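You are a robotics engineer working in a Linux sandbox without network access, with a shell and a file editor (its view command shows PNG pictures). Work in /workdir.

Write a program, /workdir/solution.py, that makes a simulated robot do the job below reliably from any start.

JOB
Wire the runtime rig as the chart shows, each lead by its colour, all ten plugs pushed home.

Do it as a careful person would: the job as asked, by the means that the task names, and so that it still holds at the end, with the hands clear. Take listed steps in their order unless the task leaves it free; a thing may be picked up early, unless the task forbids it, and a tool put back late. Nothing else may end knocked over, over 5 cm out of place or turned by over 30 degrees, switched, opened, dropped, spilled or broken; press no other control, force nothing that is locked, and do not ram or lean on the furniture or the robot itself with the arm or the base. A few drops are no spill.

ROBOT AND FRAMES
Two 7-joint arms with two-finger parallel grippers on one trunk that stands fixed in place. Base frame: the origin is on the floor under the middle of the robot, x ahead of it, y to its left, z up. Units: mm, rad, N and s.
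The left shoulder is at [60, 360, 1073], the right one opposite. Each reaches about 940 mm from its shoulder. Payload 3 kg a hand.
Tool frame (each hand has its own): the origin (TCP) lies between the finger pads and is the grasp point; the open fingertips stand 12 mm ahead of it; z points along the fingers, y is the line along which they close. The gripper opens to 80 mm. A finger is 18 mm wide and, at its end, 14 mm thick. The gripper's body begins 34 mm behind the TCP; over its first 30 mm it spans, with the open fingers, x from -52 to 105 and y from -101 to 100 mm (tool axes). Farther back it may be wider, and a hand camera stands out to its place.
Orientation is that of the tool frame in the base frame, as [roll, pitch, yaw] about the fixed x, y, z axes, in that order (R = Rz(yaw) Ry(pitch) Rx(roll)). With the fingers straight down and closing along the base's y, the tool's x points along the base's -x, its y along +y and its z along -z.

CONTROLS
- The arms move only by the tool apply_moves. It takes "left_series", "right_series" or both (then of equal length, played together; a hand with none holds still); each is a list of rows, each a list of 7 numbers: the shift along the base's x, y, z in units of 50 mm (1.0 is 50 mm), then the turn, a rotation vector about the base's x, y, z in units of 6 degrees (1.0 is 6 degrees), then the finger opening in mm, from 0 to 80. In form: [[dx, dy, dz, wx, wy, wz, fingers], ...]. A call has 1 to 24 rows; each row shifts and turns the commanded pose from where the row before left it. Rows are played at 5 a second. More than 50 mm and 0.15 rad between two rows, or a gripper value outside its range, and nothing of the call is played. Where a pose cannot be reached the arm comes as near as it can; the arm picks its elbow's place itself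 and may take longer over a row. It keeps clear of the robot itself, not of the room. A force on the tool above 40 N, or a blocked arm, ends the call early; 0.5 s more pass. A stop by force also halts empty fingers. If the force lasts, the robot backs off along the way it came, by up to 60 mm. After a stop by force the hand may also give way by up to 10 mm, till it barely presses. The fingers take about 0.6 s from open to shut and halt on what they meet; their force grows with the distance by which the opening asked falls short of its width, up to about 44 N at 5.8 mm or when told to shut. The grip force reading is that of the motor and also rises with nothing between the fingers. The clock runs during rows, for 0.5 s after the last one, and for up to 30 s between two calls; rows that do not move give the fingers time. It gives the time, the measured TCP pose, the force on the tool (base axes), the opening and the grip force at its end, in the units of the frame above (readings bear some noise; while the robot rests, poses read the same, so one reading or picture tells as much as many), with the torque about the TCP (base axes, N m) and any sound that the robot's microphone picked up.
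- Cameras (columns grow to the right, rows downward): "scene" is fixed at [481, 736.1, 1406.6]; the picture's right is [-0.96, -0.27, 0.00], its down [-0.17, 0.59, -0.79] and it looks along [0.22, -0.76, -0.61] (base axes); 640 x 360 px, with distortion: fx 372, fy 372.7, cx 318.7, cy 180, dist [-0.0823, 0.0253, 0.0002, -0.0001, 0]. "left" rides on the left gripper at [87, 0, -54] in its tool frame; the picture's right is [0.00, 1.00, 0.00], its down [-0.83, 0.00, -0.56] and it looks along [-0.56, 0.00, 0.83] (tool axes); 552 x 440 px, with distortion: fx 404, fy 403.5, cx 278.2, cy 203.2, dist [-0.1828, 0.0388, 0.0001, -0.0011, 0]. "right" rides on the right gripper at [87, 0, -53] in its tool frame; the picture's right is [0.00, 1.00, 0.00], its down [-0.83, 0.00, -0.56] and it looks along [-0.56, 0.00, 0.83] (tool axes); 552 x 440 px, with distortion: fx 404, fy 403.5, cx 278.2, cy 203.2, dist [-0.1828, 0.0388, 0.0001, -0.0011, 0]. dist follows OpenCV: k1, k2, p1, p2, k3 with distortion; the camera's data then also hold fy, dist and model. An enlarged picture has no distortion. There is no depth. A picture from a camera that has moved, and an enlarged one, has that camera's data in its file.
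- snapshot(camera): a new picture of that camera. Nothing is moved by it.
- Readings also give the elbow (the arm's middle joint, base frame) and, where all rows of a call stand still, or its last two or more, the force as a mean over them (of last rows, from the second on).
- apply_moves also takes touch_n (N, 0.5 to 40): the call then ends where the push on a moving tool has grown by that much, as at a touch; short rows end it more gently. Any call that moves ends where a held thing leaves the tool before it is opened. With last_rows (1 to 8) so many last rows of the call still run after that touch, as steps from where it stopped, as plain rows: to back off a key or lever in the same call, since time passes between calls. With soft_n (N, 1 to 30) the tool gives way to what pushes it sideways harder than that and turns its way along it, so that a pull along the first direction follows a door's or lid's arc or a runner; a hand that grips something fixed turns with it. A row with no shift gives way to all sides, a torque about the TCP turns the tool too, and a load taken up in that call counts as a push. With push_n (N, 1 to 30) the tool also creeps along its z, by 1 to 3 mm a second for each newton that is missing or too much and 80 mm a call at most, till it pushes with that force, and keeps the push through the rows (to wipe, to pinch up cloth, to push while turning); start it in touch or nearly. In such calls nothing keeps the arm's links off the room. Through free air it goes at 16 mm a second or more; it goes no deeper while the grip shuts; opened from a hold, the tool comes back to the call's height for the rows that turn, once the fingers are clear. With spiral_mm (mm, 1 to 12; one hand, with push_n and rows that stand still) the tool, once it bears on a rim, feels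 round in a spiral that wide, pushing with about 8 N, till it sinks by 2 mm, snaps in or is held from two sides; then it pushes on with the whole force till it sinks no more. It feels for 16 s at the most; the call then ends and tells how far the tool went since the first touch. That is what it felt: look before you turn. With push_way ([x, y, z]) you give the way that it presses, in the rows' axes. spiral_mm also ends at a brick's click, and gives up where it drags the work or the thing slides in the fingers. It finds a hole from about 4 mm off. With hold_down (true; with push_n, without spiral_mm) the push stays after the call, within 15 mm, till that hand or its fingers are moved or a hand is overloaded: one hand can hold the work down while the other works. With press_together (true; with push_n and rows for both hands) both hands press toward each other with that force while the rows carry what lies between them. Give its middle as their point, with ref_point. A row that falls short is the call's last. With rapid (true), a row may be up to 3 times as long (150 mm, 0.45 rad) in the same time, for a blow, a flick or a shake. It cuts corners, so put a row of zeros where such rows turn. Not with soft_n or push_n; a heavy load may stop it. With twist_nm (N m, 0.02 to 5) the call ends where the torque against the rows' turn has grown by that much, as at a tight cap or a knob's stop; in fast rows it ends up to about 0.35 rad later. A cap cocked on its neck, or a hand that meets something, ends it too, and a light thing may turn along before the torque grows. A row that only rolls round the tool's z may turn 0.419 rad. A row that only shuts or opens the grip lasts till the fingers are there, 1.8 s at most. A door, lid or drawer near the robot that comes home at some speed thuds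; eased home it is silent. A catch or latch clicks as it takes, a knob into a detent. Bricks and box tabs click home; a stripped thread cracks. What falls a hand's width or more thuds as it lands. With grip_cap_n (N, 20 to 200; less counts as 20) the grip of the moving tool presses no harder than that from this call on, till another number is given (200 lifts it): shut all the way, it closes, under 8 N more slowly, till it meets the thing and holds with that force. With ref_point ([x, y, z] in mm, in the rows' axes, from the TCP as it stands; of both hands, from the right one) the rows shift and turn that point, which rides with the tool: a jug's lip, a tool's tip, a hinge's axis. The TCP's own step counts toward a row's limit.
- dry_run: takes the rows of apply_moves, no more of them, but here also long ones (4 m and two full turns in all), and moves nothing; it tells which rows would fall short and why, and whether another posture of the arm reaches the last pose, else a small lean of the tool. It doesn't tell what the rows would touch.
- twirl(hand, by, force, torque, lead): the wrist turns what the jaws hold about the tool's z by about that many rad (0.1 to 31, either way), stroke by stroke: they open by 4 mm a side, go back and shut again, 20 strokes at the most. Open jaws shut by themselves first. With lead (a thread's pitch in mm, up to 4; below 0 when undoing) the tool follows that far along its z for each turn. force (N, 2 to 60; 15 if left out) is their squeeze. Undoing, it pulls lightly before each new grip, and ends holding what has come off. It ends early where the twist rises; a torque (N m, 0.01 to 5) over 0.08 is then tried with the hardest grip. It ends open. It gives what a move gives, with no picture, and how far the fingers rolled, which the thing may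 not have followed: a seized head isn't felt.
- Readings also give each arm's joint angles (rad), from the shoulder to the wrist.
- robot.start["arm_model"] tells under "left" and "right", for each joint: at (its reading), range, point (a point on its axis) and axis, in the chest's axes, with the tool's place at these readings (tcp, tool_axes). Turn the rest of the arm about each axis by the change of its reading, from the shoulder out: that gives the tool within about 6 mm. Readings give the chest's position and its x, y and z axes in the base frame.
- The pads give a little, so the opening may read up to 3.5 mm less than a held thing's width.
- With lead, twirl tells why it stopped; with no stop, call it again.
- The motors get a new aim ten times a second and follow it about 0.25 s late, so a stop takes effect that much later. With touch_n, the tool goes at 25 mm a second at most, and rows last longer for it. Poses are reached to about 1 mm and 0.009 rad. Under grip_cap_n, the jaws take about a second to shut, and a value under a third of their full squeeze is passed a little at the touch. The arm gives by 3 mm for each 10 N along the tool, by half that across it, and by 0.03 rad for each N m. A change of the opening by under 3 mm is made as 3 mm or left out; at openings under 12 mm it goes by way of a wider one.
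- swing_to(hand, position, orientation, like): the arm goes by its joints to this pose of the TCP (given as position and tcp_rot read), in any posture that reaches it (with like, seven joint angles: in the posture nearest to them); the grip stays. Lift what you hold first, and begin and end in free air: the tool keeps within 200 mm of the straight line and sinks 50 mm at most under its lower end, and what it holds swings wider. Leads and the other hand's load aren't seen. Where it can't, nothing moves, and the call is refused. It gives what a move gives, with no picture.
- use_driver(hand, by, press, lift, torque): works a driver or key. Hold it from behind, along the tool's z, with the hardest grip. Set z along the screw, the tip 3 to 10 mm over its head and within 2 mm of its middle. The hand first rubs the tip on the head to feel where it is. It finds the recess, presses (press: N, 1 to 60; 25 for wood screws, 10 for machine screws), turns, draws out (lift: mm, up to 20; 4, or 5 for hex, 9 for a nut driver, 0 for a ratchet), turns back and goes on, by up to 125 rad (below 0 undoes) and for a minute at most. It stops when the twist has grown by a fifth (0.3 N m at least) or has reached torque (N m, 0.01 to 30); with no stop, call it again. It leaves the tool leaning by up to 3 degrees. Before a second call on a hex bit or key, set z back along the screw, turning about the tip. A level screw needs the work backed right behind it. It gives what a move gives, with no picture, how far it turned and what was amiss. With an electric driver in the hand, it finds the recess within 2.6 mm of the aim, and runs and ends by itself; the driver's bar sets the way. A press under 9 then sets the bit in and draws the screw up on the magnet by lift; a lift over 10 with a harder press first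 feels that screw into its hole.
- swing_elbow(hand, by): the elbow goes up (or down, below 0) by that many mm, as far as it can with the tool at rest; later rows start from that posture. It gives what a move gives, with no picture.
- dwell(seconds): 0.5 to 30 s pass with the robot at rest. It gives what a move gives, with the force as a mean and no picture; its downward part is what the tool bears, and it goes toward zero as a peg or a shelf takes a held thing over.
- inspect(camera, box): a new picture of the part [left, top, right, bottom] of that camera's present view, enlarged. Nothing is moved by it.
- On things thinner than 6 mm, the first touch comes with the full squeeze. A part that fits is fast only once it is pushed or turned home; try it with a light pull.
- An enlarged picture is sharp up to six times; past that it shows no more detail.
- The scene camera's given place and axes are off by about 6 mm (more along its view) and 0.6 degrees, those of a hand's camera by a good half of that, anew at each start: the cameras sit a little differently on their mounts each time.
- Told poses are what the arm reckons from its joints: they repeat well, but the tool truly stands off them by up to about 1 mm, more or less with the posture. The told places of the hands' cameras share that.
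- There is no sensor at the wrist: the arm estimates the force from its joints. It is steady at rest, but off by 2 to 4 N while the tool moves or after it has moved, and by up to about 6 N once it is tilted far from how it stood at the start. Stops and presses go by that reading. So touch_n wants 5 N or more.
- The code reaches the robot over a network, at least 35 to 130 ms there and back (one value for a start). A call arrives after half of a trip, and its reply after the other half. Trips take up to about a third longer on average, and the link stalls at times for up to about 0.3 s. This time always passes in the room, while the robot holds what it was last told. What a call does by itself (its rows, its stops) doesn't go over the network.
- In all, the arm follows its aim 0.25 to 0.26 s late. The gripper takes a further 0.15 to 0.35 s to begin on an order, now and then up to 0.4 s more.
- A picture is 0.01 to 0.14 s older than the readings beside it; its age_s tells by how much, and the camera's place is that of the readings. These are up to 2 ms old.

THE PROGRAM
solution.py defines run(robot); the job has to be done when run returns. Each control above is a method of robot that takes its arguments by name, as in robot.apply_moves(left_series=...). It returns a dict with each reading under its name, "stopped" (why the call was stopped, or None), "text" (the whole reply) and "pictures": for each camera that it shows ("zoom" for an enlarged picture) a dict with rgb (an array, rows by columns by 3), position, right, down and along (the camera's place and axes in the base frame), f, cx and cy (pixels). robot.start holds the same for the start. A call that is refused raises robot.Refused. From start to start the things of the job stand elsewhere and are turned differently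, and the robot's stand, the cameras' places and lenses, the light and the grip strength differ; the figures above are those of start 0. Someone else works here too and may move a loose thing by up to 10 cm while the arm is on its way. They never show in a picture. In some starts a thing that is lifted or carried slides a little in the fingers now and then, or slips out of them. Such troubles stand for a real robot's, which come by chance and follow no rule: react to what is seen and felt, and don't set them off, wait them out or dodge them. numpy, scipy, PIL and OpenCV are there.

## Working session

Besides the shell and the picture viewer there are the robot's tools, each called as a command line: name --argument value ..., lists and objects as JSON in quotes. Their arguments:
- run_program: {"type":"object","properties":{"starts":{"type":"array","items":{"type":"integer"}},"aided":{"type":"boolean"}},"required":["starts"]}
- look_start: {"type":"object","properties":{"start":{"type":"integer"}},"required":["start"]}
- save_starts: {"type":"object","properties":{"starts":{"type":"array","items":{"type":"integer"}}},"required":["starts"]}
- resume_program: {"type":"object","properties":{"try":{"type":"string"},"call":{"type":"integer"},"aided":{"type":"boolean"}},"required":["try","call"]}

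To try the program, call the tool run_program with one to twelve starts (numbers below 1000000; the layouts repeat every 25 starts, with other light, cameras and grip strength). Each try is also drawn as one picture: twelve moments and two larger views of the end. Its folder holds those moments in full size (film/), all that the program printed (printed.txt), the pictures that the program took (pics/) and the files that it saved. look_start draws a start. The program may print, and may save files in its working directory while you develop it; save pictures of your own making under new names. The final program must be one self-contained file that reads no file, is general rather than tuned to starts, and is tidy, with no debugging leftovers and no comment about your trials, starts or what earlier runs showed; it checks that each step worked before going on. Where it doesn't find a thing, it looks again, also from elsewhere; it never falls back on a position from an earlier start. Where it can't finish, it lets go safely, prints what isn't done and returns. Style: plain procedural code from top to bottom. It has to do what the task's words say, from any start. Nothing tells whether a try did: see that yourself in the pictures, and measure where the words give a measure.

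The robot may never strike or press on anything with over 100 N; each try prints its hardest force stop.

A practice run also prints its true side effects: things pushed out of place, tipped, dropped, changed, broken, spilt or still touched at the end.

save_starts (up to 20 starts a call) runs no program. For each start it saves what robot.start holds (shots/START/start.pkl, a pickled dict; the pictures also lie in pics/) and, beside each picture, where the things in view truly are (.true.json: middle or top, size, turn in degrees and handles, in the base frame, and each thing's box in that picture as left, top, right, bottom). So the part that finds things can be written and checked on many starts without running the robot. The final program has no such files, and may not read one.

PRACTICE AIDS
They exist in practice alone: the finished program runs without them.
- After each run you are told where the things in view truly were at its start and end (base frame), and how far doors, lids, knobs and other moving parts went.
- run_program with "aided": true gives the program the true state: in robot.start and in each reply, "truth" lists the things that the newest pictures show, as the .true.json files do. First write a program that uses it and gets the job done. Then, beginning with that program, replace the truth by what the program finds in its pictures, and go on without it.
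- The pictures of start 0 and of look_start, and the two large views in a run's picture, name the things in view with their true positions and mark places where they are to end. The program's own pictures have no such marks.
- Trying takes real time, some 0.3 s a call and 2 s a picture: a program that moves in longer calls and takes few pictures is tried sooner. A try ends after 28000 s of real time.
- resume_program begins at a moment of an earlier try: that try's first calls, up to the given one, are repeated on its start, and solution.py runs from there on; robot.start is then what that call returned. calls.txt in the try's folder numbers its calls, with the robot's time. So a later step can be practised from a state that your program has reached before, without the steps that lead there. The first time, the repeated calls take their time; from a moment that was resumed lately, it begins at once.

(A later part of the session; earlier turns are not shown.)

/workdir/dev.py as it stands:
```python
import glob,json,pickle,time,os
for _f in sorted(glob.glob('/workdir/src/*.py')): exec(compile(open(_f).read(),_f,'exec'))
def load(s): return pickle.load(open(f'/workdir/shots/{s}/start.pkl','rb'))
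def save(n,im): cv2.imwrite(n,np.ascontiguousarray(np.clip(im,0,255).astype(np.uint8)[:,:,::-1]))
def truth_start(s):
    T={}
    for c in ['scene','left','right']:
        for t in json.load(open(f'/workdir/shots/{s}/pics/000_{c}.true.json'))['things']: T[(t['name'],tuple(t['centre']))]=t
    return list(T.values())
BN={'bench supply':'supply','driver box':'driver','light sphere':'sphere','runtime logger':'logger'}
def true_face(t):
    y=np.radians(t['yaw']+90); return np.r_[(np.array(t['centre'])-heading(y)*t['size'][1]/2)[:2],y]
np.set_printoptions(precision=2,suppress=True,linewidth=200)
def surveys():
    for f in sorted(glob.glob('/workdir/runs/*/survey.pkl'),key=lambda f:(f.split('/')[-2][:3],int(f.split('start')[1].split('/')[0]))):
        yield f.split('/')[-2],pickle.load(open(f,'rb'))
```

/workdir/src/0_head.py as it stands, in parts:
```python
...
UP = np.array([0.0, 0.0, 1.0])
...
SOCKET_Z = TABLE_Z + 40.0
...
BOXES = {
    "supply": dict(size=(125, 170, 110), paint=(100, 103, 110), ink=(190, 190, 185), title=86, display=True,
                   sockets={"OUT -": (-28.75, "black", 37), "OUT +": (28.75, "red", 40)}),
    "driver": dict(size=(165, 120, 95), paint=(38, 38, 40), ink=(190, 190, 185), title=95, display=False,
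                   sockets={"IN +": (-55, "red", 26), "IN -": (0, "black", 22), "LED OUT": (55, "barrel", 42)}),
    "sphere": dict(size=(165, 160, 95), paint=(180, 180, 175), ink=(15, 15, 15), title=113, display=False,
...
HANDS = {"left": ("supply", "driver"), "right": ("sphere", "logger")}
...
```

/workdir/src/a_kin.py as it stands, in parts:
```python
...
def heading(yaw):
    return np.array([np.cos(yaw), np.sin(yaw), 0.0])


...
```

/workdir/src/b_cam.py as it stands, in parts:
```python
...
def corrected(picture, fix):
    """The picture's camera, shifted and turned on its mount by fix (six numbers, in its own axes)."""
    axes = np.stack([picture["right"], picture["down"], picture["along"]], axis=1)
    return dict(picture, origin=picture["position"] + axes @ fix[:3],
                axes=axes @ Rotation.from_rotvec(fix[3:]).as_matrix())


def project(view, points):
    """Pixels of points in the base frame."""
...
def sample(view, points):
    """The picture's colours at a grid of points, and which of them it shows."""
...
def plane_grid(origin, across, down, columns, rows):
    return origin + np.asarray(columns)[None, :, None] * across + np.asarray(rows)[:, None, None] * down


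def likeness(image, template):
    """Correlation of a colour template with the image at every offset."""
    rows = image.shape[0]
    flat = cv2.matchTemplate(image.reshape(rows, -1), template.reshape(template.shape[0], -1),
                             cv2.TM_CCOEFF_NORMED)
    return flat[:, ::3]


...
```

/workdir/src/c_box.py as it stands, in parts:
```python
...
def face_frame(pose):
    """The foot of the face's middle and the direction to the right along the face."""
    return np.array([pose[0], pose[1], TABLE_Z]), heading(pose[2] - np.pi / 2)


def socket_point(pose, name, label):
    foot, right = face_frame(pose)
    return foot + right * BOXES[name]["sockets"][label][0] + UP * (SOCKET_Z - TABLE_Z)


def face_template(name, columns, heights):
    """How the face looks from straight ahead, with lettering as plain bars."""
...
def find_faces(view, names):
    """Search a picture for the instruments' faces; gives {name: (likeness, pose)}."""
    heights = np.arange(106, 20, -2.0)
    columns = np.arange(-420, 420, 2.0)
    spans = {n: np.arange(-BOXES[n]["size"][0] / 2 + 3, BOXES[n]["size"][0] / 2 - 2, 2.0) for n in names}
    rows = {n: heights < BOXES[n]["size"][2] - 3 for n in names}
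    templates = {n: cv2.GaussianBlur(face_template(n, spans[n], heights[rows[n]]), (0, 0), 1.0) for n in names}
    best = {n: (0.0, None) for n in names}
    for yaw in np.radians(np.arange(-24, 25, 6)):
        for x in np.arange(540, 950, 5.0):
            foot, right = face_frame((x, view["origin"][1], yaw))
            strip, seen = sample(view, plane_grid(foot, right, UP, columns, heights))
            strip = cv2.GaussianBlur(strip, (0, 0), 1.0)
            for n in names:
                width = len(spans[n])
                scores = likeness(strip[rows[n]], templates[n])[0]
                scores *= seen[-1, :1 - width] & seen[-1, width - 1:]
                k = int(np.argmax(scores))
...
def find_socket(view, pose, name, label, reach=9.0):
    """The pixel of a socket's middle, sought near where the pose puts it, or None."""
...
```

```bash
cd /workdir; cat > t_face2.py <<'E'
from dev import *
T={'3':(656,-165),'7':(789,-66),'10':(691,-68),'12':(736,-166),'11':(790,-66)}
ims=[]
for n,D in surveys():
    s=n.split('start')[1]
    if s not in T: continue
    v=corrected(D[1]['pic'],np.zeros(6))
    H=np.arange(90,20,-2.); sp=np.arange(-79.5,80,2.); t=cv2.GaussianBlur(face_template('sphere',sp,H),(0,0),1)
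    o=[]
    for dx in range(-8,9,1):
        f,r=face_frame((T[s][0]+dx,T[s][1],0)); p=cv2.GaussianBlur(sample(v,plane_grid(f,r,UP,np.arange(-99.5,100,2.),H))[0],(0,0),1)
        o.append(likeness(p,t).max())
    print(n,np.array(o))
    dx=np.argmax(o)-8; f,r=face_frame((T[s][0]+dx,T[s][1],0)); ims.append(sample(v,plane_grid(f,r,UP,np.arange(-99.5,100,.5),np.arange(100,0,-.5)))[0])
ims.append(face_template('sphere',np.arange(-99.5,100,.5),np.arange(100,0,-.5)))
save('tmp/a.png',np.vstack([np.hstack(ims[:3]),np.hstack(ims[3:])]))
E
python3 t_face2.py
```

```text
010_start3 [-0.21 -0.24 -0.25 -0.21 -0.12  0.04  0.23  0.41  0.54  0.54  0.4   0.19 -0.02 -0.19 -0.31 -0.39 -0.42]
010_start7 [-0.27 -0.25 -0.23 -0.2  -0.16 -0.12 -0.08 -0.05 -0.03 -0.02 -0.02 -0.03 -0.05 -0.07 -0.1  -0.13 -0.15]
010_start10 [-0.21 -0.23 -0.25 -0.25 -0.24 -0.11  0.09  0.29  0.49  0.65  0.75  0.73  0.55  0.28  0.05 -0.14 -0.27]
010_start11 [-0.1  -0.    0.11  0.22  0.35  0.45  0.55  0.64  0.69  0.69  0.64  0.53  0.38  0.23  0.08 -0.04 -0.15]
010_start12 [-0.21 -0.21 -0.19 -0.13  0.02  0.2   0.36  0.55  0.69  0.8   0.85  0.78  0.58  0.31  0.1  -0.07 -0.19]
```

View /workdir/tmp/a.png

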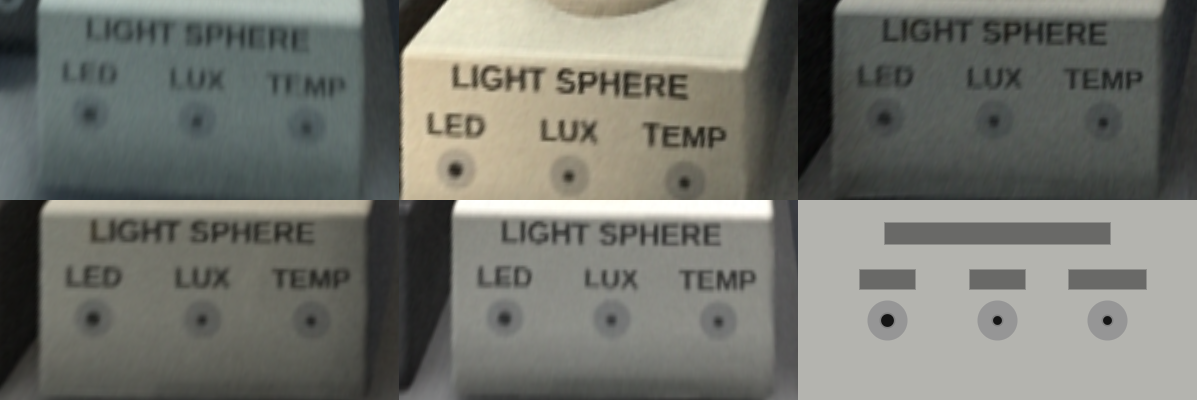

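```bash
cd /workdir; python3 - <<'E'
s=open('src/c_box.py').read()
s=s.replace("columns = np.arange(-420, 420, 2.0)","columns = np.arange(-340, 340, 2.0)")
s=s.replace("np.radians(np.arange(-24, 25, 6))","np.radians(np.arange(-24, 25, 8))").replace("np.arange(540, 950, 5.0)","np.arange(560, 920, 3.0)")
s+='''

def sight_sockets(cell, hand, view, names, reach):
    """All the open sockets of these instruments that a picture shows."""
    sightings = []
    for name in names:
        for label in BOXES[name]["sockets"]:
            if (name, label) not in cell["plugged"]:
                pixel = find_socket(view, cell["boxes"][name], name, label, reach)
                if pixel is not None:
                    sightings.append(dict(hand=hand, view=view, name=name, label=label, pixel=pixel))
    return sightings


def adjust(cell, sightings, hands=()):
    """Fit the instruments' poses, and these hands' camera mounts, to sightings of sockets."""
    names = sorted({s["name"] for s in sightings})
    first = np.concatenate([cell["boxes"][n] for n in names] + [np.zeros(6) for _ in hands])
    spread = np.array([15, 15, 0.03] * len(names) + [4, 4, 7, 0.008, 0.008, 0.008] * len(hands))

    def unpack(values):
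        poses = dict(zip(names, values[:3 * len(names)].reshape(-1, 3)))
        return poses, dict(cell["fix"], **dict(zip(hands, values[3 * len(names):].reshape(-1, 6))))

    def misfit(steps):
        poses, fixes = unpack(first + steps * spread)
        return np.concatenate([project(corrected(s["view"], fixes[s["hand"]]),
                                       socket_point(poses[s["name"]], s["name"], s["label"])) - s["pixel"]
                               for s in sightings] + [0.7 * steps])

    fit = least_squares(misfit, np.zeros(len(first)), loss="soft_l1", f_scale=1.5)
    poses, cell["fix"] = unpack(first + fit.x * spread)
    cell["boxes"].update(poses)
    return np.abs(fit.fun[:2 * len(sightings)]).reshape(-1, 2).max(axis=1)


'''
s=s.replace("\n\n\n\n\ndef sight","\n\n\ndef sight").replace("\n\n\n\ndef sight","\n\n\ndef sight")
open('src/c_box.py','w').write(s)
E
cat > t_cal.py <<'E'
from dev import *
out={}
for n,D in surveys():
    t=time.time()
    cell=dict(boxes={},fix={h:np.zeros(6) for h in HANDS},plugged={})
    sc=[]
    for d in D[:2]:
        for k,(s,p) in find_faces(corrected(d['pic'],np.zeros(6)),HANDS[d['hand']]).items(): cell['boxes'][k]=p; sc.append(s)
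    t1=time.time()-t
    for reach in (18,5):
        S=[s for d in D for s in sight_sockets(cell,d['hand'],corrected(d['pic'],cell['fix'][d['hand']]),BOXES,reach)]
        r=adjust(cell,S,list(HANDS))
    T={BN[t['name']]:true_face(t) for d in D for t in d['truth'] if t['name'] in BN}
    print(n,np.array(sc),len(S),f'rms {np.sqrt((r**2).mean()):.2f} max {r.max():.1f}',*[(cell['fix'][h]*[1,1,1,57,57,57]).round(1) for h in HANDS],{k[:2]:((cell['boxes'][k]-v)*[1,1,57]).round(1).tolist() for k,v in T.items()},f'{t1:.1f} {time.time()-t:.1f}')
    out[n]=cell
pickle.dump(out,open('tmp/cells.pkl','wb'))
E
python3 t_cal.py
```

```text
009_start0 [0.91 0.91 0.81 0.96] 32 rms 0.85 max 1.5 [-3.8 -2.6 -3.8  0.   0.2 -0.1] [-2.5 -1.   7.9 -0.2 -0.1  0.3] {'dr': [1.8, -0.1, 0.2], 'lo': [1.1, -0.6, -0.1], 'su': [2.1, 0.7, 0.0], 'sp': [1.9, -0.6, 0.1]} 8.0 11.0
009_start1 [0.91 0.92 0.84 0.94] 33 rms 0.92 max 1.7 [0.  2.2 0.  0.  0.  0. ] [-0.7 -0.4  4.  -0.  -0.2  0.4] {'su': [0.6, -0.5, 0.4], 'dr': [0.8, -0.1, 0.4], 'sp': [0.7, 0.0, -0.2], 'lo': [0.4, -0.3, 0.2]} 6.6 9.4
010_start2 [0.92 0.91 0.82 0.94] 32 rms 0.91 max 1.5 [ 3.7 -0.4  2.  -0.1  0.1  0.1] [ 1.1 -1.2 -0.   0.1 -0.   0.3] {'dr': [0.9, 0.3, 0.0], 'lo': [-0.4, -0.4, -0.2], 'su': [1.1, -0.5, 0.3], 'sp': [0.2, -0.3, -0.3]} 6.1 8.8
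010_start3 [0.92 0.89 0.56 0.92] 17 rms 0.91 max 1.6 [ 1.7  1.1  9.5 -0.3 -0.1  0. ] [ 2.9 -0.1  2.2  0.2 -0.4 -0.1] {'su': [1.7, 0.4, 0.1], 'sp': [-43.8, -155.8, 2.4], 'dr': [2.3, -0.2, 0.3], 'lo': [2.3, -1.7, -0.1]} 6.3 8.6
010_start4 [0.89 0.89 0.82 0.94] 30 rms 0.83 max 1.5 [ 0.5 -2.8 -6.3 -0.1  0.1 -0.6] [-2.1 -2.  -0.2 -0.  -0.   0.1] {'dr': [0.3, 1.5, -0.2], 'su': [0.4, 0.6, 0.1], 'sp': [0.9, -0.1, 0.0], 'lo': [1.3, -0.5, 0.2]} 6.2 8.9
010_start5 [0.92 0.91 0.84 0.95] 33 rms 0.87 max 1.6 [-1.  -0.   3.7 -0.3  0.   0.1] [-1.6  0.5 -4.5  0.1  0.1  0.2] {'dr': [1.4, 0.5, 0.6], 'su': [1.3, 0.9, -0.1], 'sp': [1.4, -0.0, 0.0], 'lo': [1.7, -0.2, 0.1]} 6.4 9.0
010_start6 [0.91 0.89 0.81 0.95] 33 rms 0.81 max 1.7 [ 1.5  1.1 -6.8 -0.1  0.2 -0.2] [-1.1 -2.5 -1.6  0.  -0.2  0. ] {'lo': [1.2, -0.1, 0.3], 'dr': [1.5, 1.4, 0.2], 'su': [1.2, 1.9, -0.1], 'sp': [1.3, 0.7, -0.2]} 6.1 8.9
010_start7 [0.89 0.92 0.53 0.92] 19 rms 0.92 max 1.9 [ 0.8 -0.6  0.7 -0.1  0.1  0. ] [ 4.7  2.4  1.9 -0.  -0.4  0.1] {'dr': [1.0, -0.3, 0.4], 'lo': [2.4, -0.8, -0.0], 'su': [0.3, -0.2, -0.0]} 6.2 8.5
010_start8 [0.9  0.92 0.84 0.95] 30 rms 0.99 max 1.7 [ 2.9  3.4  6.7  0.2  0.1 -0.1] [ 1.1 -3.4  0.7  0.1  0.1  0.2] {'lo': [0.0, -1.0, -0.2], 'dr': [1.0, -0.1, -0.2], 'su': [1.4, -0.6, -0.2], 'sp': [0.5, -0.8, -0.4]} 6.3 8.8
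010_start9 [0.9  0.93 0.9  0.95] 33 rms 0.83 max 1.5 [ 2.4  2.5  3.9  0.1  0.2 -0.3] [ 1.1 -3.1  4.3 -0.  -0.2 -0.1] {'dr': [1.0, -0.3, -0.2], 'su': [1.6, -0.1, 0.3], 'sp': [1.3, -0.6, 0.0], 'lo': [1.6, -0.9, 0.1]} 6.0 8.7
010_start10 [0.9  0.9  0.79 0.95] 22 rms 0.85 max 1.5 [-1.9  1.   4.9 -0.2  0.  -0.1] [ 0.9 -0.6  5.5  0.1  0.1 -0.4] {'dr': [0.1, -0.2, -0.1], 'su': [1.1, 0.3, -0.2], 'lo': [0.7, -0.5, -0.1]} 6.2 8.7
010_start11 [0.92 0.89 0.71 0.94] 31 rms 0.91 max 1.5 [-3.7 -0.7  9.5  0.2 -0.1 -0.1] [ 1.4 -1.6  5.4 -0.4 -0.1 -0.3] {'lo': [0.1, -1.8, 0.4], 'dr': [1.3, -0.6, -0.0], 'su': [1.7, 0.1, -0.6], 'sp': [0.7, -1.2, -0.2]} 6.3 9.2
010_start12 [0.94 0.92 0.89 0.95] 27 rms 0.78 max 1.6 [-1.1  3.3  6.  -0.2 -0.3 -0. ] [ 2.5  0.8 -3.1 -0.2  0.2 -0.4] {'lo': [0.7, -1.9, -0.3], 'su': [1.4, 0.3, 0.2], 'dr': [1.7, -0.2, 0.1]} 6.2 8.7
010_start13 [0.91 0.91 0.9  0.96] 34 rms 0.81 max 1.7 [-0.6  3.8  2.5  0.   0.1  0.3] [-6.8 -1.5 -0.4 -0.3 -0.2  0.3] {'dr': [1.1, 1.8, 0.2], 'lo': [0.5, 0.4, 0.0], 'su': [0.5, 2.0, 0.0], 'sp': [0.8, 1.1, -0.3]} 6.2 9.2
```

```bash
cd /workdir; cat > t_cal2.py <<'E'
from dev import *
C=pickle.load(open('tmp/cells.pkl','rb'))
import collections
R=collections.defaultdict(list); ALL={}
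for n,D in surveys():
    if n.split('start')[1] in ('3','7'): continue
    cell=C[n]
    S=[dict(s,tag=d['tag']) for d in D for s in sight_sockets(cell,d['hand'],corrected(d['pic'],cell['fix'][d['hand']]),BOXES,5)]
    ALL[n]=S
    for s in S:
        e=s['pixel']-project(s['view'],socket_point(cell['boxes'][s['name']],s['name'],s['label']))
        R[(s['name'],s['label'],s['tag'])].append(e)
for k in sorted(R): print(k,len(R[k]),np.mean(R[k],0),np.std(R[k],0))
E
python3 t_cal2.py
```

```text
('driver', 'IN +', 'A') 15 [-0.98  0.1 ] [0.22 0.12]
('driver', 'IN +', 'B') 24 [1.11 0.  ] [0.23 0.12]
('driver', 'IN -', 'A') 10 [-0.14 -0.15] [0.22 0.17]
('driver', 'IN -', 'B') 18 [-0.22  0.14] [0.2  0.12]
('driver', 'LED OUT', 'A') 22 [0.58 0.04] [0.27 0.1 ]
('driver', 'LED OUT', 'B') 22 [-1.1  -0.11] [0.39 0.18]
('logger', 'CH 1', 'A') 12 [-0.44 -0.01] [0.15 0.06]
('logger', 'CH 1', 'B') 22 [ 0.99 -0.12] [0.2  0.29]
('logger', 'CH 2', 'A') 12 [ 0.89 -0.09] [0.22 0.11]
('logger', 'CH 2', 'B') 21 [-0.93  0.16] [0.22 0.21]
('sphere', 'LED', 'A') 23 [-0.65 -0.04] [0.22 0.15]
('sphere', 'LED', 'B') 22 [ 1.07 -0.05] [0.48 0.18]
('sphere', 'LUX', 'A') 22 [0.09 0.03] [0.16 0.2 ]
('sphere', 'LUX', 'B') 20 [ 0.09 -0.04] [0.21 0.23]
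('sphere', 'TEMP', 'A') 17 [0.88 0.05] [0.23 0.16]
('sphere', 'TEMP', 'B') 21 [-1.1  0.1] [0.2 0.2]
('supply', 'OUT +', 'A') 12 [ 0.47 -0.07] [0.13 0.11]
('supply', 'OUT +', 'B') 21 [-1.   -0.09] [0.19 0.17]
('supply', 'OUT -', 'A') 12 [-0.81 -0.08] [0.14 0.11]
('supply', 'OUT -', 'B') 22 [0.86 0.09] [0.31 0.16]
```

```bash
cd /workdir; cat > t_cal2.py <<'E'
from dev import *
C=pickle.load(open('tmp/cells.pkl','rb'))
ALL={};TT={}
for n,D in surveys():
    if n.split('start')[1] in ('3','7'): continue
    cell=C[n]
    ALL[n]=[dict(s,tag=d['tag']) for d in D for s in sight_sockets(cell,d['hand'],corrected(d['pic'],cell['fix'][d['hand']]),BOXES,5)]
    TT[n]={BN[t['name']]:true_face(t) for d in D for t in d['truth'] if t['name'] in BN}
def setsp(a,b):
    for B in BOXES.values():
        for l,v in B['sockets'].items(): B['sockets'][l]=(np.sign(v[0])*(a if B['size'][0]==125 else b),)+v[1:]
for a,b,z in ((28.125,54.3,780),(28.125,54.45,780),(28.0,54.0,780),(28.125,54.3,781),(28.125,54.3,782),(28.125,54.3,779)):
    setsp(a,b); SOCKET_Z=z; r=[];E=[];F=[]
    import dev; dev.SOCKET_Z=z
    for n in list(ALL)[:8]:
        r+=list(adjust(C[n],ALL[n],list(HANDS))); E+=[C[n]['boxes'][k]-v for k,v in TT[n].items()]; F+=list(C[n]['fix'].values())
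    print(a,b,z,np.sqrt(np.mean(np.square(r))).round(3),np.mean(E,0),np.std(E,0),np.mean(F,0)[:3])
E
python3 t_cal2.py
```

```text
28.125 54.3 780 0.259 [ 0.93 -0.01  0.  ] [0.57 0.6  0.  ] [ 0.15 -0.39  0.79]
28.125 54.45 780 0.342 [ 0.94 -0.01  0.  ] [0.57 0.61 0.  ] [ 0.15 -0.46  0.8 ]
28.0 54.0 780 0.182 [ 0.88 -0.01  0.  ] [0.58 0.59 0.  ] [ 0.16 -0.27  0.82]
28.125 54.3 781 0.261 [ 0.52 -0.01  0.  ] [0.57 0.6  0.  ] [ 0.15 -0.17 -0.24]
28.125 54.3 782 0.264 [ 0.11 -0.01  0.  ] [0.57 0.6  0.  ] [ 0.15  0.04 -1.28]
28.125 54.3 779 0.256 [ 1.33 -0.01  0.  ] [0.57 0.61 0.  ] [ 0.15 -0.59  1.83]
```

```bash
cd /workdir; sed -i 's/28\.75/28/g; s/(-55,/(-54,/g; s/(55,/(54,/g' src/0_head.py; grep -n "sockets=" src/0_head.py
cat > t_col.py <<'E'
from dev import *
import collections
C=pickle.load(open('tmp/cells.pkl','rb'))
R=collections.defaultdict(list); tiles=collections.defaultdict(list)
for n,D in surveys():
    got=set()
    for d in D[2:]:
        v=corrected(d['pic'],C[n]['fix'][d['hand']])
        for t in d['truth']:
            if not t['name'].endswith('plug'): continue
            c=t['name'].split()[0]; y=np.radians(t['yaw']+90); p=np.array(t['centre'],float)
            if c in got or np.hypot(*(p-v['origin'])[:2])>110 or p[0]<v['origin'][0]: continue
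            got.add(c)
            im,_=sample(v,plane_grid(p,heading(y-np.pi/2),-heading(y),np.arange(-20,20,.33),np.arange(-40,50,.33)))
            tiles[c].append(im)
            bg=np.median(im.reshape(-1,3),0); body=im[90:150,50:71].reshape(-1,3)
            R[c].append(np.r_[bg,np.median(np.log(body/bg),0)])
for c in R:
    a=np.array(R[c]); print(c,len(a),'bg',a[:,:3].min(0),a[:,:3].max(0),'log',a[:,3:].mean(0),a[:,3:].min(0),a[:,3:].max(0))
N=12
save('tmp/a.png',np.vstack([np.hstack((tiles[c]*3)[:N]) for c in ('black','white','green','yellow')]))
E
python3 t_col.py
```

```text
25:                   sockets={"OUT -": (-28, "black", 37), "OUT +": (28, "red", 40)}),
27:                   sockets={"IN +": (-54, "red", 26), "IN -": (0, "black", 22), "LED OUT": (54, "barrel", 42)}),
29:                   sockets={"LED": (-54, "barrel", 28), "LUX": (0, "jack", 28), "TEMP": (54, "jack", 39)}),
31:                   sockets={"CH 1": (-28, "jack", 31), "CH 2": (28, "jack", 31)}),
black 14 bg [91. 85. 81.] [167.  164.5 162. ] log [-0.9  -0.93 -0.94] [-0.98 -0.99 -1.02] [-0.79 -0.83 -0.86]
red 14 bg [105. 101.  98.] [168. 163. 160.] log [ 0.15 -0.81 -0.9 ] [ 0.1  -0.9  -1.03] [ 0.19 -0.7  -0.76]
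yellow 13 bg [85. 85. 82.] [179. 175. 169.] log [ 0.32  0.13 -0.98] [ 0.28  0.1  -1.05] [ 0.37  0.19 -0.86]
white 7 bg [87. 88. 87.] [144. 143. 137.] log [0.35 0.34 0.31] [0.31 0.29 0.27] [0.38 0.37 0.35]
green 13 bg [86. 88. 88.] [174. 174. 172.] log [-0.85 -0.1  -0.6 ] [-0.92 -0.16 -0.68] [-0.78 -0.05 -0.55]
```

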